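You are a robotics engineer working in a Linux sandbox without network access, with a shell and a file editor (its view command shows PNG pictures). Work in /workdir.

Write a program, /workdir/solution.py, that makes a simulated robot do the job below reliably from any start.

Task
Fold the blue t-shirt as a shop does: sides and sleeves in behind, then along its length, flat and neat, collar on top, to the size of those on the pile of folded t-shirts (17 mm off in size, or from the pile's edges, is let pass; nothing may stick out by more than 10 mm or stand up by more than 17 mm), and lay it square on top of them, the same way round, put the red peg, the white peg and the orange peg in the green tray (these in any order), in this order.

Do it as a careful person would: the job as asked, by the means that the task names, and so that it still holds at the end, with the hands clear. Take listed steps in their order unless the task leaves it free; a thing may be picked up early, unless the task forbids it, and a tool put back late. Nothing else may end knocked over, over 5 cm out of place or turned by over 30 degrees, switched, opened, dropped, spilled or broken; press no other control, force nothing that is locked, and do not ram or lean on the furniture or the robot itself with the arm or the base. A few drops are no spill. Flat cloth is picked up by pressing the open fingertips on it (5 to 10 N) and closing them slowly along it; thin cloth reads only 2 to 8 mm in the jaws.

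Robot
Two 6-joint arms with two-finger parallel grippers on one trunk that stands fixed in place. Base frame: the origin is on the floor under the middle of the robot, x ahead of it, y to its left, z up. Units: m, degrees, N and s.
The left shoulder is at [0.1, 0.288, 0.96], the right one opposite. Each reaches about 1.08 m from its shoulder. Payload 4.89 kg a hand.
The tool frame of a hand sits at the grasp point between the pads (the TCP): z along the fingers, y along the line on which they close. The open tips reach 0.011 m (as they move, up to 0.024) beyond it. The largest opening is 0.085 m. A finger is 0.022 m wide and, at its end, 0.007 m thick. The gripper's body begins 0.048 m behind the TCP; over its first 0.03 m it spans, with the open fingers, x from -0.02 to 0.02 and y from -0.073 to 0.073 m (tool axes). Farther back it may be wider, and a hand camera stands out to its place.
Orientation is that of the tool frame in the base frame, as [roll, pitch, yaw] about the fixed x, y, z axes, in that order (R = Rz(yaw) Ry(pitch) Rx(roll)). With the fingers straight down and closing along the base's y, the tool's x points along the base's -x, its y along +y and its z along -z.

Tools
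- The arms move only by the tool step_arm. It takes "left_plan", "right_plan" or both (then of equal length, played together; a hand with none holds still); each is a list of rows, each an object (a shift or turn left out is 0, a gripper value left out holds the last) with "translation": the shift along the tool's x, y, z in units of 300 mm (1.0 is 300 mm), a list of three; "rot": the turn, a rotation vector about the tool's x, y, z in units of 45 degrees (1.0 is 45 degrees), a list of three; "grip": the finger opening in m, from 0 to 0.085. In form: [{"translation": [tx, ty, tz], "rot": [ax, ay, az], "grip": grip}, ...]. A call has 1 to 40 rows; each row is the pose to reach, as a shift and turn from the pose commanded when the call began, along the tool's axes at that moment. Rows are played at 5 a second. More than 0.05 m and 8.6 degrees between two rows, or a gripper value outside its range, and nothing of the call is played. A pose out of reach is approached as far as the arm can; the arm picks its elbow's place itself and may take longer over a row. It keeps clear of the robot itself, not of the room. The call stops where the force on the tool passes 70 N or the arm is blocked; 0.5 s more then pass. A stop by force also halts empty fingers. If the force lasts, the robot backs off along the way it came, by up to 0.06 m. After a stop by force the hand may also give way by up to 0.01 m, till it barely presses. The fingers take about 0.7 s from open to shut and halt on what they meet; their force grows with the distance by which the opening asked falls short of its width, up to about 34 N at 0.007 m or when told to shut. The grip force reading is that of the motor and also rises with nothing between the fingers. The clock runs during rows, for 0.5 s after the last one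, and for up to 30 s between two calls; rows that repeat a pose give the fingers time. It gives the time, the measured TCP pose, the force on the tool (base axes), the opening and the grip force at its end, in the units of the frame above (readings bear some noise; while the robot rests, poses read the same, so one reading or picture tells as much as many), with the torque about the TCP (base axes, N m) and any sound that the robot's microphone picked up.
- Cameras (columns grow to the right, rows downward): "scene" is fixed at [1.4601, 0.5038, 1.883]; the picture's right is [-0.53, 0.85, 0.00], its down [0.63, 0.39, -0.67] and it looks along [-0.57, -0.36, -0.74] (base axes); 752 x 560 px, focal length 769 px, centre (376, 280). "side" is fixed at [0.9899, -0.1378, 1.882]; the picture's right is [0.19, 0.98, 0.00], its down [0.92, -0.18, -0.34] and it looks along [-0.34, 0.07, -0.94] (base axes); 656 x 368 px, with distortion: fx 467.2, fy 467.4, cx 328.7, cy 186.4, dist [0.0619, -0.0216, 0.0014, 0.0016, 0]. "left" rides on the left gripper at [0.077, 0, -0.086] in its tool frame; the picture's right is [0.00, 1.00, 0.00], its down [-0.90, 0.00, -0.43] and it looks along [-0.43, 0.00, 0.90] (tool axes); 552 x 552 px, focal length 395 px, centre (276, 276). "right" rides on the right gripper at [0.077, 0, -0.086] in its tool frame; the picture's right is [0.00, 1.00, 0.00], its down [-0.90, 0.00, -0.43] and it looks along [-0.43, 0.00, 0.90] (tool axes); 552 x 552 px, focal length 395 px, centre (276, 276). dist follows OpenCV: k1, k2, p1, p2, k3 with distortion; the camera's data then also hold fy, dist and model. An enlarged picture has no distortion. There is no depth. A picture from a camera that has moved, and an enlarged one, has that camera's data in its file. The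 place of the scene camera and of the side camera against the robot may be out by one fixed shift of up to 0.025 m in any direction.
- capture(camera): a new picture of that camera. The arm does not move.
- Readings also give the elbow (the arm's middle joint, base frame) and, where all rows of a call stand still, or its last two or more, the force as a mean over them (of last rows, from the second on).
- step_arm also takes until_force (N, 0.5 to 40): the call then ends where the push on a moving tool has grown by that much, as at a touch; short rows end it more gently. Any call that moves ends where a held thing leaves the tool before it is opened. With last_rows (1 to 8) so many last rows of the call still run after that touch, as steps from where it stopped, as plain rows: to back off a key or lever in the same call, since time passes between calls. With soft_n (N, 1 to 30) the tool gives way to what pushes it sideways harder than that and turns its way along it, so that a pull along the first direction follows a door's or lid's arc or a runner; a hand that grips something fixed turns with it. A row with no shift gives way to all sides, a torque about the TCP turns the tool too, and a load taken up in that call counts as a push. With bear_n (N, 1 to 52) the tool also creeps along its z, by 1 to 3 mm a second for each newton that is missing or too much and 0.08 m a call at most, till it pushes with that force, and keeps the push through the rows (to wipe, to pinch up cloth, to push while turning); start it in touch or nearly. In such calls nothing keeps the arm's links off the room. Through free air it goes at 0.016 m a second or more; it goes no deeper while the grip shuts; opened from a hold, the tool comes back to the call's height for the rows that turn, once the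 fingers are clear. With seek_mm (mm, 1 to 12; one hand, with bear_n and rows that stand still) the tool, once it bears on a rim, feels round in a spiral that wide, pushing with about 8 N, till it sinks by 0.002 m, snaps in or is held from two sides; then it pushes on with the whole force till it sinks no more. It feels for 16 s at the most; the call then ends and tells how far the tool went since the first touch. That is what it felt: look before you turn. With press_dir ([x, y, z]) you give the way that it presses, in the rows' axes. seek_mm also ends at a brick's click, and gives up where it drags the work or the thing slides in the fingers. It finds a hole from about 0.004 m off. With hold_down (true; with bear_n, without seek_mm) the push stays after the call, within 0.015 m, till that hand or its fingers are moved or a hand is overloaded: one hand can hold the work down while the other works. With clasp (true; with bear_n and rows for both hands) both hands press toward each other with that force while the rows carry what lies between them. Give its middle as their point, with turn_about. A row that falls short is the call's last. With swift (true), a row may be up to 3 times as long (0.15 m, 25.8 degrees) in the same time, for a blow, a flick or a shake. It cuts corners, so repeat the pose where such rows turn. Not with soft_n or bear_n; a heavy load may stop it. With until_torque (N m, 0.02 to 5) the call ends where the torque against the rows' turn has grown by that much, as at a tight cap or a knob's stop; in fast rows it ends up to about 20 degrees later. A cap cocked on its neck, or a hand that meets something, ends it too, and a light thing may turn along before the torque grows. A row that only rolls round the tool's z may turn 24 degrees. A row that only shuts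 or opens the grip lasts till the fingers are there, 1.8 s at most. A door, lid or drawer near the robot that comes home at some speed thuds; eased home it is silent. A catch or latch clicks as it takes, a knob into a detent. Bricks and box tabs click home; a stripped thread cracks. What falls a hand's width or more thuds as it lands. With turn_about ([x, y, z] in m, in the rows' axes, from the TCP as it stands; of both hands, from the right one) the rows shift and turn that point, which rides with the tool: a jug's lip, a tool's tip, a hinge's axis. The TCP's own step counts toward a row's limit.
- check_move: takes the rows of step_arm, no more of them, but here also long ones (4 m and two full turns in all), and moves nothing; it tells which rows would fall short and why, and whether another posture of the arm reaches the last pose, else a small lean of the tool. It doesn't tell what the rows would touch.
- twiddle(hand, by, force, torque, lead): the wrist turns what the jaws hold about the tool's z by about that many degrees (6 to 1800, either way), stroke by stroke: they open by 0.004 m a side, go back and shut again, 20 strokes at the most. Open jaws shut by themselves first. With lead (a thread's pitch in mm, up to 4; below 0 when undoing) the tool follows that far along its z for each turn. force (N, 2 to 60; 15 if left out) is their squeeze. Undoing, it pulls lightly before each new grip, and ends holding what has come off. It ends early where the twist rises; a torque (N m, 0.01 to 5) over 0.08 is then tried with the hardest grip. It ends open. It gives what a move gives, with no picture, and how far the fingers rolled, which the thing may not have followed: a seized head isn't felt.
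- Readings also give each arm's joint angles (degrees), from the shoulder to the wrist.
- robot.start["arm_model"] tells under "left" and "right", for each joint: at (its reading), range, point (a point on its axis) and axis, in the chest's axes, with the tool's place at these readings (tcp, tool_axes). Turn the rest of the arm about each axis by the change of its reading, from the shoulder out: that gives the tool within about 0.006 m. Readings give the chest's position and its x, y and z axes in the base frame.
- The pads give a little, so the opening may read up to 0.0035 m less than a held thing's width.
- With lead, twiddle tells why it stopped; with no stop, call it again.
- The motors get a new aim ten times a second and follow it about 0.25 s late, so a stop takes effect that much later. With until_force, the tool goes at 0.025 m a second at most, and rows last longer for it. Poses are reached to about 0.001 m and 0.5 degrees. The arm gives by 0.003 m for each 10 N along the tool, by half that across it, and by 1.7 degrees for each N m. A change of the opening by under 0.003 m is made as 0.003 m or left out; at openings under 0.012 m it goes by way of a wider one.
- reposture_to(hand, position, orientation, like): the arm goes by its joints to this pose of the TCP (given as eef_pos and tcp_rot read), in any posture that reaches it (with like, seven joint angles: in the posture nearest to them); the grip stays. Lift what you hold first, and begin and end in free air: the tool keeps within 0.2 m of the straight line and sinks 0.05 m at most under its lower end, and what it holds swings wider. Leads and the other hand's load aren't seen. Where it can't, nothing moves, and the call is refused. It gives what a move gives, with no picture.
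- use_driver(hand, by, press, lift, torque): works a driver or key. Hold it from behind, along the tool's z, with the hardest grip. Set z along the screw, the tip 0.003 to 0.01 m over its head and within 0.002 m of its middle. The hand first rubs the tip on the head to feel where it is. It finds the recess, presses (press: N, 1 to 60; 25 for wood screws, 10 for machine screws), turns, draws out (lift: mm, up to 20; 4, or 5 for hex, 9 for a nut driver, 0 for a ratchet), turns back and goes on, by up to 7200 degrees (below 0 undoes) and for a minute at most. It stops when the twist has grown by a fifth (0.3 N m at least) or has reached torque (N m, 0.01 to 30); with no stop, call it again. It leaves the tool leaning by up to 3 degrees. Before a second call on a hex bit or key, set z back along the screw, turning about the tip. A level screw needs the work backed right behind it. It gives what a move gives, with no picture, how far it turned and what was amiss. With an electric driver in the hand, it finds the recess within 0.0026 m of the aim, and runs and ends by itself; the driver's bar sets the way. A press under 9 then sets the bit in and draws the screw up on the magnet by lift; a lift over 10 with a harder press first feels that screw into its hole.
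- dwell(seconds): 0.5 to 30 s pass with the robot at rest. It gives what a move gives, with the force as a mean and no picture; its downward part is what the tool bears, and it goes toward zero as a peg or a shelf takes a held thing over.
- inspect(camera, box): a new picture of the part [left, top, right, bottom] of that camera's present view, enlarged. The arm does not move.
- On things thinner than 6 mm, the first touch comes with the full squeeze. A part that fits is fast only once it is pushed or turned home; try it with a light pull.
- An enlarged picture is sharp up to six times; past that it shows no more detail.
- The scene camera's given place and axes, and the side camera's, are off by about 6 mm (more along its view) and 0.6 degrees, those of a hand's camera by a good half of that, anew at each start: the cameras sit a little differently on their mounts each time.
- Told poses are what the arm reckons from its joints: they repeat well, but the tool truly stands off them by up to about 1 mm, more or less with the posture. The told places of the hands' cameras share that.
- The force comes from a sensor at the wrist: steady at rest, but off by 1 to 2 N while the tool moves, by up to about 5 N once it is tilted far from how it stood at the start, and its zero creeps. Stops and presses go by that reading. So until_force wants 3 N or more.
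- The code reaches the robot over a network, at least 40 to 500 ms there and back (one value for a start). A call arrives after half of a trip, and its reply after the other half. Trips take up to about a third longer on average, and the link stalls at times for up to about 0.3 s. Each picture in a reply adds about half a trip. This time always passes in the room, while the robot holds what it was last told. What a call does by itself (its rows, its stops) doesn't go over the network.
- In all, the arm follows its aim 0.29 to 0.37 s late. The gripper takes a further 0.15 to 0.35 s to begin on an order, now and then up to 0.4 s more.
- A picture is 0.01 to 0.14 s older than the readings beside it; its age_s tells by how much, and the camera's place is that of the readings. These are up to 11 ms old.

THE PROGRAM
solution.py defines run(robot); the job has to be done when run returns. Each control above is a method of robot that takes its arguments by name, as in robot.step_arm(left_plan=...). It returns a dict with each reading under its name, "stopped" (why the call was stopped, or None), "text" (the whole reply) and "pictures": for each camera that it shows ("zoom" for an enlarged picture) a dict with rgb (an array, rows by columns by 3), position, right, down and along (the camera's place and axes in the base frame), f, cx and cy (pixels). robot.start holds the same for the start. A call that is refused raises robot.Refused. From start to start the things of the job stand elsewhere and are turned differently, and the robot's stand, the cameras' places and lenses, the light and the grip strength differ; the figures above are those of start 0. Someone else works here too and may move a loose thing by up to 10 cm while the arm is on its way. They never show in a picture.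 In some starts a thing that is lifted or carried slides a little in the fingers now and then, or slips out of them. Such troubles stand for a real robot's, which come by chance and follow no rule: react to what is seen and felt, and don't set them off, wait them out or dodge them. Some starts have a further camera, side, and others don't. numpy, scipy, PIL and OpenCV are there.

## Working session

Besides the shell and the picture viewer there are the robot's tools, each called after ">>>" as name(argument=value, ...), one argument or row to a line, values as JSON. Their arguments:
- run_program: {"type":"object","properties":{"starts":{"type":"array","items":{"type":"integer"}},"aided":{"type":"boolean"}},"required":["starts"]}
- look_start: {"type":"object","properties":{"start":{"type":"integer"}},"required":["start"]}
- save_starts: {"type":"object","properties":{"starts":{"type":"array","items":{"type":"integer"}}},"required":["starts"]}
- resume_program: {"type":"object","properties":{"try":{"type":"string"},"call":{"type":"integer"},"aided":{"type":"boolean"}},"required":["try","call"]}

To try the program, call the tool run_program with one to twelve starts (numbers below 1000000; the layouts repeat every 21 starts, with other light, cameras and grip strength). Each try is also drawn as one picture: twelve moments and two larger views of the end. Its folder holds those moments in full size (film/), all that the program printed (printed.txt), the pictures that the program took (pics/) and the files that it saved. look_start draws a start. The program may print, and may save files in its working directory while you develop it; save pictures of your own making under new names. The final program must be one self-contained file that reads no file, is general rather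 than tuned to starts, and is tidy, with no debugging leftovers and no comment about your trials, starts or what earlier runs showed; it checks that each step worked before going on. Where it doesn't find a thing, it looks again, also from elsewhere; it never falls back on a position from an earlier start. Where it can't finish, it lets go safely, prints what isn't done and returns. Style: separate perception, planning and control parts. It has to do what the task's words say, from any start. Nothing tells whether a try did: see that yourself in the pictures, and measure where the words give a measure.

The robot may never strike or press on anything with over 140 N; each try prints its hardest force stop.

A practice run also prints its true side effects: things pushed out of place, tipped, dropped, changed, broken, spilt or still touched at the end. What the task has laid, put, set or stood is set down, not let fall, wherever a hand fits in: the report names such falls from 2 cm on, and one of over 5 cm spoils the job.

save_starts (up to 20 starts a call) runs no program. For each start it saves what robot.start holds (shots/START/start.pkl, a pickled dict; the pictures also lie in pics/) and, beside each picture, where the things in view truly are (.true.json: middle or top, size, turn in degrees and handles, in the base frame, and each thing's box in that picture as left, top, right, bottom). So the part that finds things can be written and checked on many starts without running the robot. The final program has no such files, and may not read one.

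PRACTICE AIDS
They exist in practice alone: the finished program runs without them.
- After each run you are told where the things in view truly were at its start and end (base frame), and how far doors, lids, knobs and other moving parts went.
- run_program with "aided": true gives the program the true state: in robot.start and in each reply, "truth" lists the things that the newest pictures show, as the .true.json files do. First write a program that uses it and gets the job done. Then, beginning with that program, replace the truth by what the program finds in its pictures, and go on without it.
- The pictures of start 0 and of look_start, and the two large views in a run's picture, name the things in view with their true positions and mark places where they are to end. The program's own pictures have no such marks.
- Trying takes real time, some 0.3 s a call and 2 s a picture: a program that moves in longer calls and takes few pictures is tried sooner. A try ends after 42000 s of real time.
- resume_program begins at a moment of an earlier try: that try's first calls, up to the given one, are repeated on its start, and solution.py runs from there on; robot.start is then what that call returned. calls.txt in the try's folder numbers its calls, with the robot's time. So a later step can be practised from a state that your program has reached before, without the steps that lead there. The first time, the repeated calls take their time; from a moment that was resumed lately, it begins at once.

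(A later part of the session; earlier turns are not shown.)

```bash
cd /workdir && cat src/f_shirt.py | head -520
```

```text
# ---------------------------------------------------------------------------
# The job: the t-shirt
# ---------------------------------------------------------------------------

STRIP_SIZE, PACKET_SIZE = (0.18, 0.433), (0.183, 0.229)
FIRST_FOLD = (0.0945, 0.091)
CUFF_HOLD, CUFF_SHORT = np.array([-0.03, 0.022]), np.array([0.03, -0.018])
CORNER_HOLD, CORNER_SHORT = np.array([-0.012, -0.022]), np.array([0.032, 0.0])
COLLAR_HOLD, COLLAR_GOAL = 0.042, 0.398
PULL = ((-0.22, 0.075, 10), (-0.145, 0.11, 15), (-0.078, 0.09, 20), (-0.04, 0.065, 25), (0.0, 0.03, 30))
ROUNDS, FLIPS = 45, 5


class Handling:
    """The moves that take hold of the t-shirt, carry it and let it go."""

    def __init__(self, table):
        self.table, self.arms = table, table.arms
        self.z, self.edge = table.z, table.edge
        self.xy = table.basket.origin

    def holders(self):
        return [hand for hand in HANDS if self.arms.holds(hand)]

    def see(self, height=0.004, distance=0.58, hand=None):
        """The t-shirt where it was last, or wherever it is on the table."""
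        table = self.table
        for attempt in range(4):
            view = table.view(hand or nearer_hand(self.xy), self.xy, self.z + height, distance)
            plan = Plan([view], self.xy, self.z + height, 0.75 * distance, 0.002 if distance > 0.45 else 0.0015)
            cloth = Cloth(plan, table.top.gap(plan.xy) < 0.03)
            if plan.area(cloth.mask) > 0.008:
                if cloth.whole or attempt:
                    return cloth
                self.xy, distance = cloth.points.mean(0), max(distance, 0.5)
            else:
                plan = table.overview(table.balanced(table.scan(0.66 + 0.06 * attempt)))
                found = find_patch(plan, is_blue(plan.rgb) & (table.top.gap(plan.xy) < 0))
                self.xy, hand = self.xy if found is None else found, None
        raise Lost("the t-shirt was not found")

    def press(self, poses):
        """Sets the open fingertips on the cloth with a light force."""
        arms = self.arms
        free = {hand: arms.force(hand)[2] for hand in poses}
        steps = dict.fromkeys(poses, 0.005 * arms.lower({hand: shifted(q, z=0.004) for hand, q in poses.items()}, 12))
        for _ in range(8):
            arms.play({hand: [shifted(arms.q[hand], z=-step)] for hand, step in steps.items()})
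            pressed = {hand: arms.force(hand)[2] - free[hand] for hand in poses}
            steps = {hand: 0.003 if force < 1.2 else (7 - force) * ARM_GIVE
                     for hand, force in pressed.items() if not 4.5 < force < 11}
            if not steps:
                break

    def pinch(self, poses, opening=0.04, thickness=0.0014):
        """Pinches the cloth up; a hand that gets none, or less than that thickness, tries a wider bite."""
        arms, pending = self.arms, poses
        self.table.send({hand: shifted(q, z=0.06) for hand, q in poses.items()}, dict.fromkeys(poses, opening))
        for wider, least in ((0.01, thickness), (0.02, thickness), (0.0, 0.0)):
            self.press(pending)
            arms.grip(dict.fromkeys(pending, 0))
            pending = {hand: q for hand, q in pending.items() if not arms.holds(hand) or arms.opening(hand) < least}
            if not pending:
                return
            log('   thin pinch', {hand: arms.opening(hand) for hand in pending})  #dev
            arms.lift(pending, 0.008, dict.fromkeys(pending, opening + wider))
            arms.lift(pending, 0.012)
        arms.grip(dict.fromkeys(poses, opening))
        arms.lift(poses, 0.05)
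        raise Trouble("the t-shirt was not pinched")

    def carry(self, ways, pace=QUICK, rest=0):
        """Moves hands that hold the cloth."""
        arrived = self.arms.move(ways, pace, gentle=True, rest=rest)
        if empty := [hand for hand in ways if not self.arms.holds(hand)]:
            self.let_go(empty)
            raise Trouble("the t-shirt slipped out of the fingers")
        if not arrived:
            raise Trouble(f"a move with the t-shirt was stopped: {self.arms.reply['stopped']}")

    def let_go(self, hands):
        """Opens the hands and draws them back and up."""
        arms = self.arms
        arms.play({hand: [shifted(arms.q[hand], z=0.004)] * 3 for hand in hands}, dict.fromkeys(hands, 0.028))
        arms.move({hand: shifted(arms.q[hand], -0.05 * axes(arms.q[hand])[:2, 2], 0.03) for hand in hands}, STEADY)

    def smooth_off(self, onward, height, length=0.06, opening=0.025):
        """Lets go and strokes the freed edge flat, with the fingertips at that height."""
        arms = self.arms
        arms.play({hand: [shifted(arms.q[hand], z=0.003)] * 3 for hand in HANDS}, dict.fromkeys(HANDS, opening))
        ways = {}
        for hand in HANDS:
            q = arms.q[hand]
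            lean = q[4:] - 0.7 * onward * (q[4:] @ onward)
            ways[hand] = [tips_at(q[:2] + way * onward, self.z + z, q[3], lean, opening)
                          for way, z in ((0.025, height), (length, height), (length + 0.01, height + 0.03))]
        arms.move(ways, SLOW)

    def put_down(self, y=None):
        """Lays down on the table whatever part of the t-shirt is held."""
        holders = sorted(self.holders(), key=lambda hand: self.arms.q[hand][2])
        if len(holders) == 2:
            self.let_go([holders.pop(0)])
        self.table.send({})
        for hand in holders:
            y, height = self.table.free_spot()[1] if y is None else y, min(self.arms.q[hand][2], self.z + 0.3)
            self.arms.move({hand: [hang_pose(hand, [self.edge + 0.3, y, height]),
                                   hang_pose(hand, [self.edge + 0.14, y, self.z + 0.06])]}, STEADY)
            self.let_go([hand])
            self.xy = np.array([self.edge + 0.2, y])


class Spreading(Handling):
    """The moves that bring the t-shirt to lie open along the table's near edge."""

    def __init__(self, table):
        super().__init__(table)
        self.wing = 1 if table.top.high()[1] > 0.47 else -1
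        self.rounds, self.flips, self.bearings = ROUNDS, 0, itertools.cycle((20, -20, 50, -50))

    def on_table(self, y, half):
        return np.clip(y, self.table.tray.high()[1] + half, self.table.top.high()[1] - half)

    def sheet_y(self, collar_side):
        """Where the open t-shirt is laid, so that both hands reach both of its ends."""
        return self.on_table(0.09 * self.wing - 0.02 * collar_side, 0.285)

    def diagonal_y(self, collar_side):
        return self.on_table(0.06 * collar_side, 0.29)

    def make_room(self):
        table = self.table
        table.park_pegs((min(self.diagonal_y(-1) - 0.28, self.sheet_y(1) - 0.27),
                         max(self.diagonal_y(1) + 0.28, self.sheet_y(-1) + 0.27)), self.wing)
        excess = table.pile.high()[1] - (self.sheet_y(1) - 0.25)
        if excess > 0:
            table.move_pile(table.pile.moved([max(table.pile.origin[0], table.tray.high()[0] + 0.17),
                                              table.pile.origin[1] - excess - 0.02]))

    def basket_in_way(self):
        basket = self.table.basket
        return basket.low()[1] < self.diagonal_y(1) + 0.25 and basket.origin[0] < self.edge + 0.45

    def clear_basket(self):
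        table = self.table
        y = table.basket.origin[1]
        y = min(y + 0.15, max(y, 0.35), table.top.high()[1] - 0.11)
        table.move_basket(table.basket.moved([min(self.edge + 0.565, 1.185), y], 0), 0.045)

    def spread(self):
        """Takes the t-shirt one step nearer to lying open and face up; gives it once it does."""
        if self.holders():
            return self.hang_out(self.holders()[0], 0)
        self.arms.robot.tag = 'state'  #dev
        cloth = self.see()
        if self.table.basket.gap(cloth.points.mean(0)) < 0.03:
            self.take_from_basket()
        elif self.basket_in_way():
            self.clear_basket()
        elif self.flips < FLIPS and (holds := cloth.far_side()) and not cloth.is_twisted():
            self.flips += 1
            if cloth.is_open() and cloth.shows_print():
                return cloth
            self.lay_by_side(cloth, holds, 0.33, 0.39)
        else:
            self.flips = 0
            holder = self.take_tip(cloth)
            self.hang_out(holder, SIDE[holder])
        return None

    def take_from_basket(self):
        """Lifts the t-shirt out and passes it to the right hand by its lowest tip, which is a corner of the hem."""
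        arms, hand = self.arms, "left"
        for depth in (0.057, 0.04, 0.025):
            self.arms.robot.tag = 'basket'  #dev
            middle = self.see(0.05, 0.42, hand).points.mean(0)
            grasp = within_reach(hand, hang_pose(hand, np.r_[middle, self.z + depth], 22))
            self.table.send({hand: shifted(grasp, z=0.07)}, {hand: 0.04})
            arms.lower({hand: grasp})
            arms.grip({hand: 0})
            arms.lift([hand], 0.1)
            if arms.holds(hand):
                break
        self.carry({hand: hang_pose(hand, np.r_[middle - [0.04, 0], self.z + 0.48])})
        self.catch_lowest(hand, 0.38)
        self.carry(swing(arms.q[hand][:3], arms.q["right"][:3], hand, [self.edge + 0.17, -0.02, self.z + 0.5], 120))
        self.let_go([hand])
        self.hang_out("right", 1)

    def take_tip(self, cloth):
        """Lifts the t-shirt by the farthest tip that a hand reaches; gives the hand."""
        first = next(self.bearings)
        for direction in (first, -first, 90, -90, 180):
            end, inward = cloth.tip(unit(direction))
            point = end + 0.016 * unit(inward)
            hand = nearer_hand(point)
            if norm(point - SHOULDER[hand][:2]) < 1.01 and self.table.basket.gap(point) > 0.05:
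                self.pinch({hand: pinch_pose(hand, point, self.z, inward + 90, outward(hand, point), 0.04)})
                self.carry({hand: hang_pose(hand, np.r_[point - 0.05 * unit(direction), self.z + 0.3])})
                return hand
        raise Trouble("no tip of the t-shirt is within reach")

    def hang_out(self, holder, collar_side):
        """Takes the lowest tip of the hanging t-shirt, too, and lays it down between the two hands."""
        self.table.send({})
        if self.basket_in_way() and holder == "right":
            y = min(self.table.basket.origin[1] - 0.4, -0.1)
            self.carry({holder: hang_pose(holder, [self.edge + 0.14, y, self.z + 0.63])})
            self.clear_basket()
            self.table.send({})
        self.catch_lowest(holder, 0.5)
        y = self.diagonal_y(collar_side)
        self.carry(swing(self.arms.q[holder][:3], self.arms.q[OTHER[holder]][:3], holder,
                         [self.edge + 0.22, y, self.z + 0.4], 90))
        half = self.stretch(0.16) - 0.004
        snap(self.arms, 'dhang')  #dev
        self.lay(y, half, 0.29, False)

    def catch_lowest(self, holder, length):
        """Lets the t-shirt hang from one hand and takes its lowest tip with the other."""
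        arms, hand = self.arms, OTHER[holder]
        axis = np.array([self.edge + 0.14, np.clip(self.diagonal_y(0), -0.04, 0.06)])
        self.xy, top, aim = axis + [0.06, 0], self.z + 0.13 + length, np.r_[axis, self.z + 0.13]
        unseen = misses = 0
        arms.robot.tag = 'hang'  #dev
        while unseen + 2 * misses < 10:
            self.carry({holder: hang_pose(holder, np.r_[axis, top])}, rest=3)
            views = []
            for turn in ((42, -5), (-10, 35), (55, 12))[unseen % 3]:
                arms.move({hand: side_look_pose(hand, aim, turn)}, grip={hand: OPEN}, rest=2)
                views.append(arms.look(hand))
            found = lowest_point(views)
            log('   lowest', found)  #dev
            if found is None or not 0.08 < found[0][2] - self.z < 0.21:
                unseen += 1
                top += aim[2] - found[0][2] if found else -0.08 * (unseen % 3 == 2)
                aim[:2] = (axis + found[0][:2]) / 2 if found else aim[:2]
                continue
            grasp = catch_pose(hand, *found, misses)
            before = shifted(grasp, -0.09 * unit(grasp[3]))
            if arms.move({hand: before}, grip={hand: 0.05 + 0.02 * (misses > 0)}) and arms.move({hand: grasp}, SLOW):
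                arms.grip({hand: 0})
                if arms.holds(hand) and (arms.opening(hand) > 0.0019 or misses > 2):
                    return
            arms.grip({hand: 0.05})
            arms.move({hand: before}, STEADY)
            misses += 1
        self.put_down()
        raise Trouble("the lowest tip of the t-shirt was not caught")

    def stretch(self, most):
        """Draws the hands apart till the cloth is taut; gives half their distance."""
        arms = self.arms
        arms.move({hand: shifted(arms.q[hand], [0, SIDE[hand] * most / 2]) for hand in HANDS}, CREEP, until_force=3)
        log('   span', norm(arms.q["left"][:3] - arms.q["right"][:3]))  #dev
        return norm(arms.q["left"][:3] - arms.q["right"][:3]) / 2

    def lay(self, y, half, drop, edgewise):
        """Lays the hanging sheet down towards the robot and lets go."""
        end = self.edge + (0.055 if edgewise else 0.065)
        leans = np.linspace(30, 38, 7) if edgewise else np.linspace(45, 20, 7)
        stations = [pair(end + z + 0.015, y, self.z + z, half, lean, edgewise)
                    for z, lean in zip(np.linspace(drop, 0.04, 6), leans)]
        self.xy = np.array([self.edge + 0.2, y])
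        self.carry({hand: shifted(q, [0.005, 0], 0.03) for hand, q in stations[0].items()}, rest=2)
        self.carry(through(*stations, pair(end, y, self.z + 0.016, half, leans[-1], edgewise)), (0.06, 15))
        self.let_go(HANDS)

    def lay_by_side(self, cloth, holds, span, drop):
        """Lifts the t-shirt by two places along its far side and lays it down on its other face."""
        y = self.sheet_y(cloth.collar_side())
        self.pinch({hand: pinch_pose(hand, point, self.z, cloth.frame.angle + 90, 70 * SIDE[hand], 0.04)
                    for hand, point in by_side(holds).items()})
        lifted = {hand: shifted(self.arms.q[hand], [-0.03, -SIDE[hand] * 0.005], 0.15) for hand in HANDS}
        self.carry(through(lifted, pair(self.edge + 0.2, y, self.z + drop + 0.06, span / 2, 30, True)))
        half = self.stretch(0.1) - 0.003
        snap(self.arms, 'sidehang')  #dev
        self.lay(y, half, drop, True)


class Folding(Spreading):
    """The folds, each of which gives the t-shirt as it then lies, and the move onto the pile."""

    def fold_first_side(self, cloth):
        """Lifts the face-up t-shirt by the far fold line and lays it face down, the flap on top."""
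        corner = cloth.hem_corner()
        holds = cloth.frame.place([[FIRST_FOLD[0], 0.04], corner - [Cut.HEM[0] - FIRST_FOLD[1], 0.016]])
        self.lay_by_side(cloth, holds, corner[1] - 0.07, 0.33)
        self.arms.robot.tag = 'one'  #dev
        cloth = self.see(distance=0.52)
        if cloth.fit(SPREAD) < 0.5 or not cloth.is_open() or cloth.shows_print():
            raise Trouble("the t-shirt did not land flat")
        near = cloth.side(-1, np.linspace(0.06, 0.38, 5))
        log('   near', near, 'corner', cloth.hem_corner())  #dev
        if (np.abs(near + STRIP_SIZE[0] / 2) > np.linspace(0.015, 0.021, 5)).any():
            raise Trouble("the first side is not folded straight")
        return cloth

    def fold_second_side(self, cloth):
        """Turns the far side over by its cuff and its hem corner."""
        frame, downs = cloth.frame, np.linspace(0.06, 0.38, 5)
        near = np.polyfit(downs, cloth.side(-1, downs), 1)
        holds = [(cloth.hem_corner() + CORNER_HOLD, CORNER_SHORT),
                 (frame.local(cloth.tip(frame.across)[0]) + CUFF_HOLD, CUFF_SHORT)]
        log('   cuff', holds[1][0])  #dev
        poses, ways = {}, {}
        for hand, (point, short) in zip(HANDS, holds[::-cloth.collar_side()]):
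            q = poses[hand] = pinch_pose(hand, frame.place(point), self.z, frame.angle + 90, 70 * SIDE[hand], 0.035)
            end = [2 * (np.polyval(near, point[1]) + STRIP_SIZE[0]) - point[0], point[1]] + short
            yaw = 90 * SIDE[hand] + np.clip(wrap(2 * frame.angle - q[3] - 90, 180), -35, 35)
            ways[hand] = arc(q, frame.place(end), self.z + 0.02, yaw, 40 * frame.across)
        self.pinch(poses, 0.035)
        self.carry(ways, STEADY)
        self.smooth_off(-frame.across, 0.01)
        self.arms.robot.tag = 'strip'  #dev
        strip = Box(frame.place([0, Cut.HEM[1] / 2]), frame.angle, STRIP_SIZE)
        return self.see_folded(strip, 0.008, (0.014, 0.025), 0.013)

    def see_folded(self, box, height=0.014, slack=0.012, overhang=0.0095):
        """The folded t-shirt, which should lie about in that box; Trouble if it has another shape."""
        self.xy = box.origin
        cloth = self.see(height, 0.27 + 0.4 * box.size[1])
        cloth.fit_folded(box.angle)
        if (np.abs(cloth.frame.size - box.size) > slack).any() or cloth.overhang() > overhang:
            raise Trouble("the t-shirt is not folded neatly to size")
        return cloth

    def end_poses(self, cloth, down, height, opening, far):
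        """A near and a far hand on the corners of one end of the folded t-shirt."""
        box = cloth.frame
        level = np.clip(down, 0.06 - box.size[1] / 2, box.size[1] / 2 - 0.02)
        corners = box.place([[cloth.side(sign, [level])[0] - sign * 0.025, down] for sign in (1, -1)])
        inner, outer = sorted(corners, key=lambda point: point[0])
        q = pinch_pose(far, outer, self.z + height, box.angle, 0, opening)
        return {far: q, OTHER[far]: pinch_pose(OTHER[far], inner, self.z + height, box.angle, 0, opening,
                                               SPLAY + int(norm(q[4:])), 20)}

    def fold_length(self, cloth):
        """Brings the collar over to the hem, which leaves the front on top."""
        box, far = cloth.frame, "left" if self.wing > 0 else "right"
        poses = self.end_poses(cloth, COLLAR_HOLD - box.size[1] / 2, 0.001, 0.045, far)
        self.pinch(poses, 0.045, 0.0032)
        self.carry(in_line({hand: arc(q, q[:2] + (COLLAR_GOAL - COLLAR_HOLD) * box.down, self.z + 0.03, q[3],
                                      (hand != far) * SPLAY * unit(q[3]) - 35 * box.down)
                            for hand, q in poses.items()}, far), STEADY)
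        self.smooth_off(box.down, 0.018)
        self.arms.robot.tag = 'front'  #dev
        return self.see_folded(Box(box.place([0, 0.095]), box.angle + 180, PACKET_SIZE))

    def hump(self, box, z):
        """The highest place on the folded t-shirt, and by how much it stands up."""
        hand = nearer_hand(box.origin)
        q, views = look_pose(hand, [*box.origin, z + 0.02], 0.36, 0), []
        for aside in (-0.05, 0.05):
            self.table.send({hand: shifted(q, [-0.02, aside])}, {hand: OPEN})
            self.arms.robot.tag = 'st'  #dev
            views.append(self.arms.look(hand))
        places, heights = relief(views, Box(box.place([0, 0.006]), box.angle, box.size - [0.008, 0.035]), z)
        top = np.percentile(heights, 99.5)
        places = places[heights >= top]
        log('   relief', np.percentile(heights, [10, 50, 90, 99.5, 100]))  #dev
        return places[np.argmin(np.linalg.norm(places - np.median(places, 0), axis=1))], top - np.median(heights)

    def flatten(self, box, z, most):
        """Pats down what stands up by more than that; gives how far it then does."""
        place, rise = self.hump(box, z)
        for _ in range(4):
            if rise < most:
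                break
            log('   pat', box.local(place))  #dev
            hand = nearer_hand(place)
            q = pinch_pose(hand, place, z + 0.006, 90, 0, 0.02)
            self.table.send({hand: shifted(q, z=0.05)}, {hand: 0.02})
            self.arms.move({hand: q}, SLOW)
            self.arms.play({hand: [self.arms.q[hand]] * 8}, bear_n=10)
            self.arms.lift([hand], 0.05)
            place, rise = self.hump(box, z)
        return rise

    def beside_pile(self, cloth):
        """Brings the folded t-shirt and the pile end to end, the same way round, where both hands reach them."""
        table = self.table
        y = max(table.tray.high()[1] + 0.295, -0.05)
        goal = Box([self.edge + 0.13, y + PACKET_SIZE[1] / 2], 270, PACKET_SIZE)
        self.arms.robot.tag = 'packet'  #dev
        for _ in range(3):
            if norm(cloth.frame.origin - goal.origin) < 0.01 and abs(wrap(cloth.frame.angle - goal.angle)) < 4:
                break
            table.drag([cloth.frame, goal], 0.012, 4)
            cloth = self.see_folded(goal)
        box = goal.moved(cloth.frame.origin, cloth.frame.angle)
        self.flatten(cloth.frame, self.z, 0.0105)
        table.move_pile(table.pile.moved(box.place([0, box.size[1] / 2 + 0.148]), box.angle))
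        self.arms.robot.tag = 'packet'  #dev
        return self.see_folded(box)

    def pull_onto_pile(self, cloth):
        """Takes the folded t-shirt by its fold and draws it onto the pile, lifted enough to leave that in place."""
        box, pile = cloth.frame, self.table.pile
        far, end = nearer_hand(pile.place([0, -0.02])), box.size[1] / 2 - 0.0205
        poses = self.end_poses(cloth, box.size[1] / 2 - 0.012, 0.002, 0.05, far)
        stations = [{hand: pose(pile.place([box.local(q[:2])[0], end + down]), self.z + PILE_HEIGHT + z,
                                q[3] + wrap(pile.angle - box.angle), q[4:] - lean * pile.down)
                     for hand, q in poses.items()} for down, z, lean in PULL]
        self.pinch(poses, 0.05, 0.005)
        lifted = {hand: shifted(self.arms.q[hand], z=0.06) for hand in HANDS}
        self.table.topped = True
        self.carry(in_line(through(lifted, *stations), far), (0.03, 6))
        self.smooth_off(pile.down, PILE_HEIGHT + 0.02, 0.04)

    def check_stack(self):
        pile = self.table.pile
        if self.flatten(pile, self.z + PILE_HEIGHT, 0.0125) > 0.0135:
            raise Trouble("the t-shirt does not lie flat on the pile")
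        self.arms.robot.tag = 'pile'  #dev
        cloth = self.see_folded(pile, PILE_HEIGHT + 0.014, 0.016, 0.01)
        off = np.abs(pile.local(cloth.frame.corners()) - pile.local(pile.corners())).max()
        log('   off', pile.local(cloth.frame.origin), wrap(cloth.frame.angle - pile.angle), off, cloth.uncovered())  #dev
        if max(off, cloth.uncovered()) > 0.017:
            raise Trouble("the t-shirt does not lie square on the pile")

    def take_off_pile(self):
        """Lays the t-shirt down well to the left of the pile, unless it lies clear of that."""
        pile = self.table.pile
        y = pile.origin[1] + 0.33
        self.put_down(y)
        cloth = self.see(PILE_HEIGHT * self.table.topped)
        inner = cloth.plan.xy[cloth.plan.tidied(cloth.mask, cv2.MORPH_ERODE, 0.015)]
        gaps = pile.gap(inner)
        if gaps.min() < 0.03:
            on_top = gaps.min() < -0.04
            point = inner[np.argmin(gaps) if on_top else np.argmax(gaps)]
            hand = nearer_hand(point)
            self.pinch({hand: pinch_pose(hand, point, self.z + on_top * PILE_HEIGHT, 90, 0, 0.05)}, 0.05)
            self.carry({hand: hang_pose(hand, np.r_[point, self.z + 0.4])})
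            self.put_down(y)
        self.table.topped = False

    def make_packet(self):
        """Spreads and folds the t-shirt, going back as far as needed where a step fails."""
        while self.rounds:
            self.rounds -= 1
            try:
                cloth = self.spread()
                if cloth:
                    return self.fold_length(self.fold_second_side(self.fold_first_side(cloth)))
            except FAILURES as trouble:
                log('TROUBLE', repr(trouble), [f.name for f in __import__('traceback').extract_tb(trouble.__traceback__)][1:])  #dev
                snap(self.arms, 'trouble')  #dev
                if len(self.holders()) == 2:
                    self.put_down()
        raise Trouble("the t-shirt could not be folded")

    def fold(self):
        """Folds the t-shirt and lays it on the pile; begins anew, while there is time, if it does not lie well."""
        self.make_room()
        aside = self.table.pile
        while True:
            packet = self.make_packet()
            try:
                self.pull_onto_pile(self.beside_pile(packet))
                return self.check_stack()
            except FAILURES as trouble:
                log('TROUBLE', repr(trouble), [f.name for f in __import__('traceback').extract_tb(trouble.__traceback__)][1:])  #dev
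                if self.rounds < ROUNDS // 3:
                    raise
            self.take_off_pile()
            self.table.move_pile(aside)
```

```bash
cd /workdir && cat src/b_see.py
```

```text
# ---------------------------------------------------------------------------
# Perception: pictures and outlines
# ---------------------------------------------------------------------------

WOOD_TINT = np.array([0.22, -0.65])


class View:
    """A hand camera's picture with its place in the base frame."""

    def __init__(self, picture, gains=1.0):
        self.rgb = np.clip(picture["rgb"] * gains, 0, 255).astype(np.uint8)
        self.place = np.array(picture["position"])
        self.axes = np.array([picture["right"], picture["down"], picture["along"]])
        self.focal = picture["f"]
        self.centre = np.array([picture["cx"], picture["cy"]])

    def project(self, points):
        local = (np.asarray(points) - self.place) @ self.axes.T
        return self.centre + self.focal * local[..., :2] / np.maximum(local[..., 2:], 1e-6)

    def pixels(self):
        return np.dstack(np.indices(self.rgb.shape[:2])[::-1])

    def rays(self, pixels):
        flat = (np.asarray(pixels, float) - self.centre) / self.focal
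        return np.concatenate([flat, np.ones_like(flat[..., :1])], -1) @ self.axes

    def on_plane(self, pixels, z):
        rays = self.rays(pixels)
        return (self.place + rays * (z - self.place[2]) / rays[..., 2:])[..., :2]

    def clear(self):
        """The pixels that the open fingers leave free."""
        across, down = np.moveaxis((self.pixels() - self.centre) / self.focal, -1, 0)
        return ~((np.abs(across) > 0.3) & (down > 0.12)) & (down < 0.66)


class Plan:
    """Views redrawn from above on a level plane; rows run along x, columns along y."""

    def __init__(self, views, centre, z, half=0.36, step=0.002):
        self.views, self.z, self.step = views, z, step
        self.corner = np.asarray(centre[:2]) - half
        shape = tuple((2 * np.ones(2) * half / step).astype(int))
        self.xy = self.corner + step * np.moveaxis(np.indices(shape), 0, -1)
        self.rgb, nearest = np.zeros(shape + (3,), np.uint8), np.full(shape, np.inf)
        for view in views:
            pixels = view.project(np.dstack([self.xy, np.full(shape, z)])).clip(-9, 9999).astype(np.float32)
            seen = cv2.remap(view.clear().astype(np.uint8), pixels, None, cv2.INTER_NEAREST) > 0
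            distance = np.where(seen, np.linalg.norm(self.xy - view.place[:2], axis=-1), np.inf)
            better = distance < nearest
            self.rgb[better] = cv2.remap(view.rgb, pixels, None, cv2.INTER_LINEAR,
                                         borderMode=cv2.BORDER_REPLICATE)[better]
            nearest[better] = distance[better]
        self.seen = np.isfinite(nearest)

    def sample(self, layer, points):
        cells = (np.asarray(points) - self.corner) / self.step
        return ndimage.map_coordinates(layer.astype(np.float32), np.moveaxis(cells, -1, 0), order=1, mode="nearest")

    def distance(self, mask):
        """Signed distance from the mask's outline, positive outside."""
        outside, inside = ndimage.distance_transform_edt(~mask), ndimage.distance_transform_edt(mask)
        return self.step * np.where(mask, 0.5 - inside, outside - 0.5)

    def hidden_by(self, box, top):
        """The cells at which the first view shows a box that reaches up to `top`."""
        eye = self.views[0].place
        at_top = self.xy + (eye[:2] - self.xy) * (top - self.z) / (eye[2] - self.z)
        return np.minimum(box.gap(self.xy), box.gap(at_top)) < 0.006

    def area(self, mask):
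        return mask.sum() * self.step ** 2

    def tidied(self, mask, operation, radius):
        width = 2 * max(1, round(radius / self.step)) + 1
        disc = cv2.getStructuringElement(cv2.MORPH_ELLIPSE, (width, width))
        return cv2.morphologyEx(mask.astype(np.uint8), operation, disc) > 0


def channels(rgb):
    return np.moveaxis(cv2.GaussianBlur(rgb, (0, 0), 0.7).astype(np.float32), -1, 0)


def tints(rgb):
    """Redness and blueness against green, measured from those of wood, and the brightness; all logarithms."""
    red, green, blue = np.log(channels(rgb) + 2)
    return red - green - WOOD_TINT[0], blue - green - WOOD_TINT[1], green


def white_balance(pictures):
    """The gains that give the table top its usual tint in the pictures of one camera."""
    samples = np.vstack([np.dstack(tints(picture["rgb"])[:2])[::4, ::4].reshape(-1, 2) for picture in pictures])
    cast = np.zeros(2)
    for width in (0.2, 0.15, 0.12, 0.1, 0.08, 0.08, 0.08):
        weights = np.exp(-np.sum(((samples - cast) / width) ** 2, axis=1)) + 1e-12
        cast = weights @ samples / weights.sum()
    return np.exp([-cast[0], 0, -cast[1]])


def largest(mask):
    labels, count = ndimage.label(mask)
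    if count == 0:
        return mask
    return labels == 1 + np.argmax(np.bincount(labels.ravel())[1:])


def is_blue(rgb):
    red, green, blue = channels(rgb)
    return (blue > 1.25 * red + 4) & (blue > 1.03 * green + 2)


def colour_mask(plan, colour):
    """Orange is told from wood by its hue, which a sheen does not change."""
    redness, blueness, light = tints(plan.rgb)
    wood = plan.seen & (np.hypot(redness, blueness) < 0.15)
    light = light - np.median(light[wood] if wood.any() else light)
    red, green, blue = channels(plan.rgb)
    hue, strong = (green - blue) / np.maximum(red - blue, 1), red - blue > 0.4 * red + 4
    clipped = red > 0.96 * red.max()
    return plan.seen & {
        "wood": (np.abs(redness) < 0.15) & (redness + blueness < 0.14) & (blueness > -0.4) & (light > -1.2),
        "red": (redness > 0.55) & (blueness > -0.3),
        "orange": strong & (hue > 0.23) & (hue < np.where(clipped, 0.6, 0.48)) & (light > -1),
        "green": (redness < -0.3) & (blueness < 0.5),
        "white": (blueness > 0.3) & (np.abs(redness + 0.18) < 0.2) & (light > -0.1)}[colour]


class Frame:
    """Axes on the table: an origin, the heading of `down`, and the side to which `across` points."""

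    def __init__(self, origin, angle, side=1):
        self.origin, self.angle, self.side = np.asarray(origin[:2], float), angle, side
        self.down, self.across = unit(angle), side * unit(angle + 90)

    def place(self, points):
        return self.origin + np.asarray(points) @ np.array([self.across, self.down])

    def local(self, points):
        return (np.asarray(points) - self.origin) @ np.array([self.across, self.down]).T


class Box(Frame):
    """A rectangle lying level: its middle, the heading of its length, and [width, length]."""

    def __init__(self, centre, angle, size):
        super().__init__(centre, angle)
        self.size = np.asarray(size, float)

    @classmethod
    def around(cls, points):
        centre, size, angle = cv2.minAreaRect(np.float32(points) * 1000)
        angle += 90 * (size[1] > size[0])
        return cls(np.array(centre) / 1000, wrap(angle, 180), np.sort(size) / 1000)

    def moved(self, centre, angle=None):
        return Box(centre, self.angle if angle is None else angle, self.size)

    def corners(self):
        return self.place(np.array([[1, -1], [1, 1], [-1, 1], [-1, -1]]) * self.size / 2)

    def gap(self, points):
        """How far points lie outside; negative inside."""
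        beyond = np.abs(self.local(points)) - self.size / 2
        return np.linalg.norm(np.maximum(beyond, 0), axis=-1) + np.minimum(beyond.max(-1), 0)

    def low(self):
        return self.corners().min(0)

    def high(self):
        return self.corners().max(0)


def outline(corners, side=1, spacing=0.006):
    """Points along a line of corners, with their outward normals; side -1 mirrors them."""
    points, normals = [], []
    for start, end in zip(np.array(corners[:-1]), np.array(corners[1:])):
        count = max(1, round(norm(end - start) / spacing))
        along = (end - start) / norm(end - start)
        points += [start + (end - start) * (k + 0.5) / count for k in range(count)]
        normals += [(along[1], -along[0])] * count
    return np.hstack([points, normals]) * [side, 1, side, 1]


def mirrored(half):
    return np.vstack([outline(half), outline(half, -1)])


def match_outline(plan, layer, model, side, angles, margin):
    """The frame in which the layer is most raised just inside the model outline, and by how much."""
    nearest_seen = ndimage.distance_transform_edt(~plan.seen, return_distances=False, return_indices=True)
    coarse = cv2.GaussianBlur(layer.astype(np.float32)[tuple(nearest_seen)], (0, 0), margin / 2 / plan.step)[::2, ::2]
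    step, middle = 2 * plan.step, model[:, :2].mean(0)
    radius = int((np.linalg.norm(model[:, :2] - middle, axis=1).max() + margin) / step) + 2
    best = (None, -np.inf)
    for angle in angles:
        frame = Frame((0, 0), angle, side)
        kernel = np.zeros((2 * radius + 1,) * 2, np.float32)
        for sign in (1, -1):
            cells = frame.place(model[:, :2] - middle - sign * margin * model[:, 2:]) / step
            np.add.at(kernel, tuple(np.round(cells).astype(int).T + radius), sign / len(model))
        score = cv2.filter2D(coarse, -1, kernel, borderType=cv2.BORDER_REPLICATE)
        cell = np.array(np.unravel_index(np.argmax(score), score.shape))
        if score.max() > best[1]:
            best = (Frame(plan.corner + step * cell - frame.place(middle), angle, side), score.max())
    return best


def fit_outline(plan, mask, model, side, angles):
    """The frame in which the model outline best follows the mask's, and the share of it that does."""
    frame, distance = match_outline(plan, mask, model, side, angles, 0.008)[0], plan.distance(mask)

    def adjusted(change):
        return Frame(frame.origin + change[:2], frame.angle + 300 * change[2], frame.side)

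    def misses(change):
        return plan.sample(distance, adjusted(change - 1).place(model[:, :2]))

    change = optimize.least_squares(misses, np.ones(3), loss="cauchy", f_scale=0.004, x_scale=0.01, diff_step=5e-4).x
    return adjusted(change - 1), float(np.mean(np.abs(misses(change)) < 0.008))


# ---------------------------------------------------------------------------
# Perception: the table and the rigid things on it
# ---------------------------------------------------------------------------

PEG_SIZE, PEG_HEIGHT = (0.019, 0.096), 0.016
TRAY_SIZE, TRAY_HEIGHT = (0.11, 0.15), 0.035
PILE_SIZE, PILE_HEIGHT = (0.189, 0.229), 0.042
BASKET_SIZE, BASKET_HEIGHT = (0.24, 0.29), 0.07


def find_table(plan):
    """The table top, whose edges run along x and y."""
    wood = colour_mask(plan, "wood") - 0.35 * plan.seen - 0.05
    spans = [slice(None), slice(None)]
    for axis in (1, 0, 1, 0):
        sums = np.r_[0, np.cumsum(np.moveaxis(wood, axis, 0)[:, spans[1 - axis]].sum(1))]
        end = np.argmax(sums - np.minimum.accumulate(sums))
        spans[axis] = slice(np.argmin(sums[:end + 1]), end)
    low, high = (plan.corner + plan.step * (np.array([getattr(span, end) for span in spans]) - 0.5)
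                 for end in ("start", "stop"))
    return Box((low + high) / 2, 90, high - low)


def find_patch(plan, mask):
    """The middle of the mask's largest patch, or None if it is no more than a speck."""
    mask = largest(plan.tidied(plan.tidied(mask, cv2.MORPH_OPEN, 0.004), cv2.MORPH_CLOSE, 0.02))
    return plan.xy[mask].mean(0) if plan.area(mask) > 0.006 else None


def find_box(plan, mask, size, slack):
    """The patch of the mask that is nearest to a rectangle of that size, and how far off it is in slacks."""
    labels, _ = ndimage.label(ndimage.binary_fill_holes(mask))
    best = (None, 1.0)
    for label in 1 + np.flatnonzero(np.bincount(labels.ravel())[1:] * plan.step ** 2 > 0.3 * np.prod(size)):
        box = Box.around(plan.xy[labels == label])
        miss = norm((box.size - size) / slack)
        if miss < best[1]:
            best = (box, miss)
    return best


def find_tray(plan, allowed):
    return find_box(plan, plan.tidied(colour_mask(plan, "green") & allowed, cv2.MORPH_CLOSE, 0.005), TRAY_SIZE, 0.04)


def find_peg(plan, allowed, colour):
    """The bright part of the mask is tried, too, since shade and sheen beside a peg may pass for its colour."""
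    mask, light = colour_mask(plan, colour) & allowed, plan.rgb.max(-1)
    bright = mask & (light > 0.7 * ndimage.maximum_filter(light * mask, int(0.04 / plan.step)))
    parts = [plan.tidied(plan.tidied(part, cv2.MORPH_CLOSE, 0.004), cv2.MORPH_OPEN, 0.002) for part in (mask, bright)]
    return min((find_box(plan, part, PEG_SIZE, np.array([0.016, 0.03])) for part in parts), key=lambda found: found[1])


def find_pile(plan, allowed, angles=range(0, 360, 4)):
    """The bare pile; the box's `down` points away from the collar."""
    mask = ndimage.binary_fill_holes(largest(plan.tidied(colour_mask(plan, "red") & allowed, cv2.MORPH_CLOSE, 0.004)))
    if plan.area(mask) < 0.4 * np.prod(PILE_SIZE):
        return None, 1.0
    half = [(0, 0.013), (0.052, 0), (0.089, 0.016), (0.089, 0.216), (0, 0.216)]
    frame, share = fit_outline(plan, mask, mirrored(half), 1, angles)
    box = Box(frame.place([0, 0.103]), frame.angle % 360, PILE_SIZE)
    return (box if share > 0.6 else None), 1 - share


def find_stack(plan, allowed, angle):
    """The pile with the blue t-shirt on it, turned about that way."""
    mask = plan.tidied((colour_mask(plan, "red") | is_blue(plan.rgb)) & allowed, cv2.MORPH_CLOSE, 0.004)
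    mask = largest(plan.tidied(ndimage.binary_fill_holes(mask), cv2.MORPH_OPEN, 0.012))
    if plan.area(mask) < 0.5 * np.prod(PILE_SIZE):
        return None, 1.0
    box = Box.around(plan.xy[mask])
    miss = norm(box.size - PILE_SIZE) / 0.09
    return (Box(box.origin, angle + wrap(box.angle - angle, 90), PILE_SIZE) if miss < 1 else None), miss


def find_basket(plan, allowed, angles=range(-90, 90, 2)):
    """The basket, which is redder and rougher than the table."""
    redness, _, light = tints(plan.rgb)
    blur = 0.003 / plan.step
    roughness = ndimage.gaussian_filter(np.abs(light - ndimage.gaussian_filter(light, blur)), blur)
    wicker = (np.clip(redness, 0, 0.15) + np.clip(3 * roughness, 0, 0.15)) * allowed
    width, length = BASKET_SIZE
    half = [(0, 0), (width / 2 - 0.015, 0), (width / 2, 0.015), (width / 2, length - 0.015),
            (width / 2 - 0.015, length), (0, length)]
    frame, contrast = match_outline(plan, wicker, mirrored(half), 1, angles, 0.006)
    return (Box(frame.place([0, length / 2]), frame.angle, BASKET_SIZE) if contrast > 0.07 else None), 1 - contrast


# ---------------------------------------------------------------------------
# Perception: the t-shirt
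# ---------------------------------------------------------------------------

class Cut:
    """The outline of one half of the t-shirt as (across, down) from the middle of its top."""
    NECK = np.array([0.0, 0.015])
    COLLAR = np.array([0.055, 0.0])
    SHOULDER = np.array([0.132, 0.045])
    CUFF_TOP = np.array([0.245, 0.115])
    CUFF_LOW = np.array([0.19, 0.195])
    ARMPIT = np.array([0.155, 0.178])
    HEM = np.array([0.155, 0.42])
    HEM_MIDDLE = np.array([0.0, 0.42])
    HALF = [NECK, COLLAR, SHOULDER, CUFF_TOP, CUFF_LOW, ARMPIT, HEM, HEM_MIDDLE]


SPREAD = np.vstack([outline(Cut.HALF), outline(Cut.HALF[:2] + [(0.09, 0.02)], -1),
                    outline([(0.09, Cut.HEM[1]), Cut.HEM_MIDDLE], -1)])
BOTTOM = outline([(Cut.HEM[0], 0.33), Cut.HEM, (-0.12, Cut.HEM[1])])


class Cloth:
    """The t-shirt as it lies in a plan."""

    def __init__(self, plan, allowed):
        self.plan, self.frame, self.model = plan, None, None
        self.blue = plan.tidied(is_blue(plan.rgb) & plan.seen & allowed, cv2.MORPH_OPEN, 0.002)
        self.mask = ndimage.binary_fill_holes(largest(self.blue))
        self.points = plan.xy[self.mask]
        self.whole = not (ndimage.binary_dilation(self.mask, iterations=3) & ~ndimage.binary_erosion(plan.seen)).any()

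    def fit(self, model):
        """Fits the frame to a model of the far side; gives the share of the outline that the cloth follows."""
        fits = [fit_outline(self.plan, self.mask, model, side, angles_near(-90 * side, 69)) for side in (1, -1)]
        self.model, (self.frame, share) = model, max(fits, key=lambda fit: fit[1])
        log('   fit', self.frame.origin, round(self.frame.angle, 1), self.frame.side, round(share, 2))  #dev
        return share

    def fit_folded(self, angle):
        """Fits the frame, a box, to the folded t-shirt, which lies about that way."""
        box = Box.around(self.points)
        box.angle, half = angle + wrap(box.angle - angle, 90), box.size[1] / 2
        for _ in range(2):
            self.frame = frame = box.moved(box.origin)
            downs = np.linspace(0.04 - half, half - 0.02, 7)
            sides = np.array([self.side(sign, downs) for sign in (1, -1)])
            top = np.mean([self.edge([across, 0], [0, -1], 0.02)[1] for across in (0.055, -0.055)])
            bottom = np.mean([self.edge([across, 0], [0, 1])[1] for across in (0.068, -0.068)])
            slope, half = np.polyfit(downs, sides.mean(0), 1)[0], (bottom - top) / 2
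            first, second = np.median(sides, axis=1)
            box = Box(frame.place([(first + second) / 2, top + half]), frame.angle + np.degrees(slope),
                      [first - second, 2 * half])
        self.frame = box
        log('   folded', box.origin, round(box.angle, 1), box.size, 'out', round(self.overhang(), 4), 'sides', sides[0], sides[1])  #dev

    def overhang(self):
        """How far the cloth sticks out of the fitted box; the collar's points get a little more room."""
        box = self.frame
        return Box(box.place([0, -0.002]), box.angle, box.size + [0, 0.004]).gap(self.points).max()

    def uncovered(self):
        """How far the red t-shirt underneath shows beyond the fitted box."""
        red = self.plan.tidied(colour_mask(self.plan, "red") | self.mask, cv2.MORPH_CLOSE, 0.003)
        red = largest(self.plan.tidied(red, cv2.MORPH_OPEN, 0.012)) & ~self.mask
        return self.frame.gap(self.plan.xy[red]).max(initial=0)

    def tip(self, direction):
        """The end of the cloth that reaches farthest that way, and the heading from it into the cloth."""
        reach = self.points @ direction
        distance = np.linalg.norm(self.points - self.points[np.argmax(reach)], axis=1)
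        end = self.points[(reach > reach.max() - 0.004) & (distance < 0.015)].mean(0)
        near = self.points[np.linalg.norm(self.points - end, axis=1) < 0.035]
        return end, heading(near.mean(0) - end)

    def edge(self, through, direction, width=0.012):
        """Where a line leaves the cloth; all in the fitted frame."""
        direction = np.asarray(direction) / norm(direction)
        local = self.frame.local(self.points) - through
        band = local[np.abs(local @ [direction[1], -direction[0]]) < width] @ direction
        if len(band) < 20:
            raise Trouble("the t-shirt does not lie as expected")
        return through + direction * (np.sort(band)[-int(width / self.plan.step)] + self.plan.step / 2)

    def side(self, sign, downs):
        """How far across the cloth's edge lies on that side, at each distance down."""
        return np.array([self.edge([0, down], [sign, 0])[0] for down in downs])

    def hem_corner(self):
        hem = self.edge([0.11, 0.3], [0, 1])[1]
        return np.array([self.side(1, [hem - 0.025])[0], hem])

    def corner_near(self, point, radius):
        """The sharpest corner of the cloth near a point, the way from it into the cloth, and its angle."""
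        rim = self.plan.xy[self.mask & ~ndimage.binary_erosion(self.mask)]
        rim = rim[np.linalg.norm(rim - point, axis=1) < radius]
        if len(rim) == 0:
            return point, 0.0, 360.0
        around = np.linalg.norm(self.points - rim[:, None], axis=-1) < 0.035
        best = np.argmin(around.sum(1))
        share = self.plan.area(around[best]) / (np.pi * 0.035 ** 2)
        return rim[best], heading(self.points[around[best]].mean(0) - rim[best]), 360 * share

    def far_side(self):
        """The places at which to hold the far side: its shoulder and its hem corner; None if no side lies free.

        The frame is fitted to the whole side, or else to its bottom.
        """
        inner = self.plan.xy[self.plan.tidied(self.mask, cv2.MORPH_ERODE, 0.008)]
        for model, least in ((SPREAD, 0.62), (BOTTOM, 0.92)):
            if self.fit(model) > least:
                distances = np.linalg.norm(inner - self.frame.place(Cut.SHOULDER + [-0.004, 0.014]), axis=1)
                shoulder = inner[np.argmin(distances)]
                corner, inward, angle = self.corner_near(self.frame.place(Cut.HEM), 0.12)
                log('   side', round(distances.min(), 3), round(angle), round(norm(corner - shoulder), 3))  #dev
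                if distances.min() < 0.035 and angle < 130 and 0.3 < norm(corner - shoulder) < 0.41:
                    return [shoulder, corner + 0.016 * unit(inward)]
        return None

    def collar_side(self):
        return -1 if self.frame.down[1] > 0 else 1

    def is_open(self):
        """Whether the fitted side lies whole and away from the robot, with its hem corner in place."""
        covered = self.plan.sample(self.mask, [self.frame.place(Cut.HEM - 0.018)])[0] > 0.5
        return (self.model is SPREAD and self.frame.across[0] > 0.8 and covered
                and norm(self.hem_corner() - Cut.HEM) < 0.03)

    def print_points(self):
        inner = self.plan.tidied(self.mask, cv2.MORPH_ERODE, 0.01)
        light = self.plan.rgb.max(-1)
        printed = inner & ~self.blue & (light > 0.7 * np.median(light[self.mask]))
        return self.plan.xy[self.plan.tidied(printed, cv2.MORPH_OPEN, 0.002)]

    def shows_print(self):
        return len(self.print_points()) * self.plan.step ** 2 > 0.0005

    def is_twisted(self):
        """Whether the print lies so far off the middle that the front must have slid round against the back."""
        if not (self.is_open() and self.shows_print()):
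            return False
        across = self.frame.local(self.print_points())[:, 0]
        log('   print', np.mean(np.percentile(across, [1, 99])))  #dev
        return abs(np.mean(np.percentile(across, [1, 99]))) > 0.03


def angles_near(angle, spread=30):
    return np.arange(angle - spread, angle + spread + 1, 3)


def hanging_mask(view):
    """The t-shirt in a view from the side, where shade and light from the table may turn it grey."""
    red, green, blue = channels(cv2.GaussianBlur(view.rgb, (0, 0), 1.2))
    grey = (green < 0.5 * np.percentile(green, 75)) & (blue + 3 > 0.8 * np.maximum(red, green))
    sure = ndimage.binary_opening(is_blue(view.rgb) & view.clear(), iterations=2)
    likely = ndimage.binary_opening((sure | grey) & view.clear(), iterations=3)
    seed = sure & largest(likely & ndimage.binary_dilation(sure, iterations=12))
    return ndimage.binary_fill_holes(ndimage.binary_dilation(seed, iterations=90, mask=likely))


def lowest_point(views):
    """The lowest tip of the hanging t-shirt and the level way from it into the cloth above; None if it is not seen.

    The lowest plane through both cameras that touches the cloth does so at the same point in both pictures.
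    """
    masks = [hanging_mask(view) for view in views]
    if min(mask.sum() for mask in masks) < 500:
        return None
    base = views[1].place - views[0].place
    ahead = np.cross(base, [0, 0, 1])
    up = np.cross(ahead, base)
    sights = []
    for view, mask in zip(views, masks):
        rays = view.rays(view.pixels()[mask])
        sights.append(rays[np.argsort(rays @ up / np.abs(rays @ ahead))[:12]].mean(0))
    depths = np.linalg.lstsq(np.stack([sights[0], -sights[1]], 1), base, rcond=None)[0]
    first, second = (view.place + depth * sight for view, depth, sight in zip(views, depths, sights))
    if norm(first - second) > 0.012 or not 0.12 < depths.min() <= depths.max() < 0.55:
        return None
    tip, span = (first + second) / 2, np.arange(-0.04, 0.041, 0.002)
    offsets = np.stack(np.meshgrid(span, span, [0.02]), -1).reshape(-1, 3)
    offsets = offsets[np.linalg.norm(offsets, axis=1) < 0.045]
    for view, mask in zip(views, masks):
        offsets = offsets[ndimage.map_coordinates(mask, view.project(tip + offsets).T[::-1], order=0)]
    return tip, offsets[:, :2].sum(0) / max(len(offsets), 1)


def relief(views, box, z):
    """Places inside a box, and how high the cloth lies there above z, by matching its grain in two views."""
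    heights, costs = np.arange(-0.005, 0.06, 0.001), []
    for height in heights:
        grains = []
        for view in views:
            plan = Plan([view], box.origin, z + height, 0.15, 0.001)
            light = np.log(plan.rgb.sum(-1, dtype=np.float32) + 10)
            grain = cv2.GaussianBlur(light, (0, 0), 0.8) - cv2.GaussianBlur(light, (0, 0), 4)
            grains.append(grain / np.sqrt(cv2.GaussianBlur(grain ** 2, (0, 0), 5) + 1e-5))
        costs.append(cv2.GaussianBlur((grains[0] - grains[1]) ** 2, (0, 0), 5)[::3, ::3])
    places, surface = plan.xy[::3, ::3], ndimage.median_filter(heights[np.argmin(costs, 0)], 5)
    unbroken = largest((box.gap(places) < -0.012) & (ndimage.morphological_gradient(surface, 3) < 0.0125))
    return places[unbroken], surface[unbroken]
```

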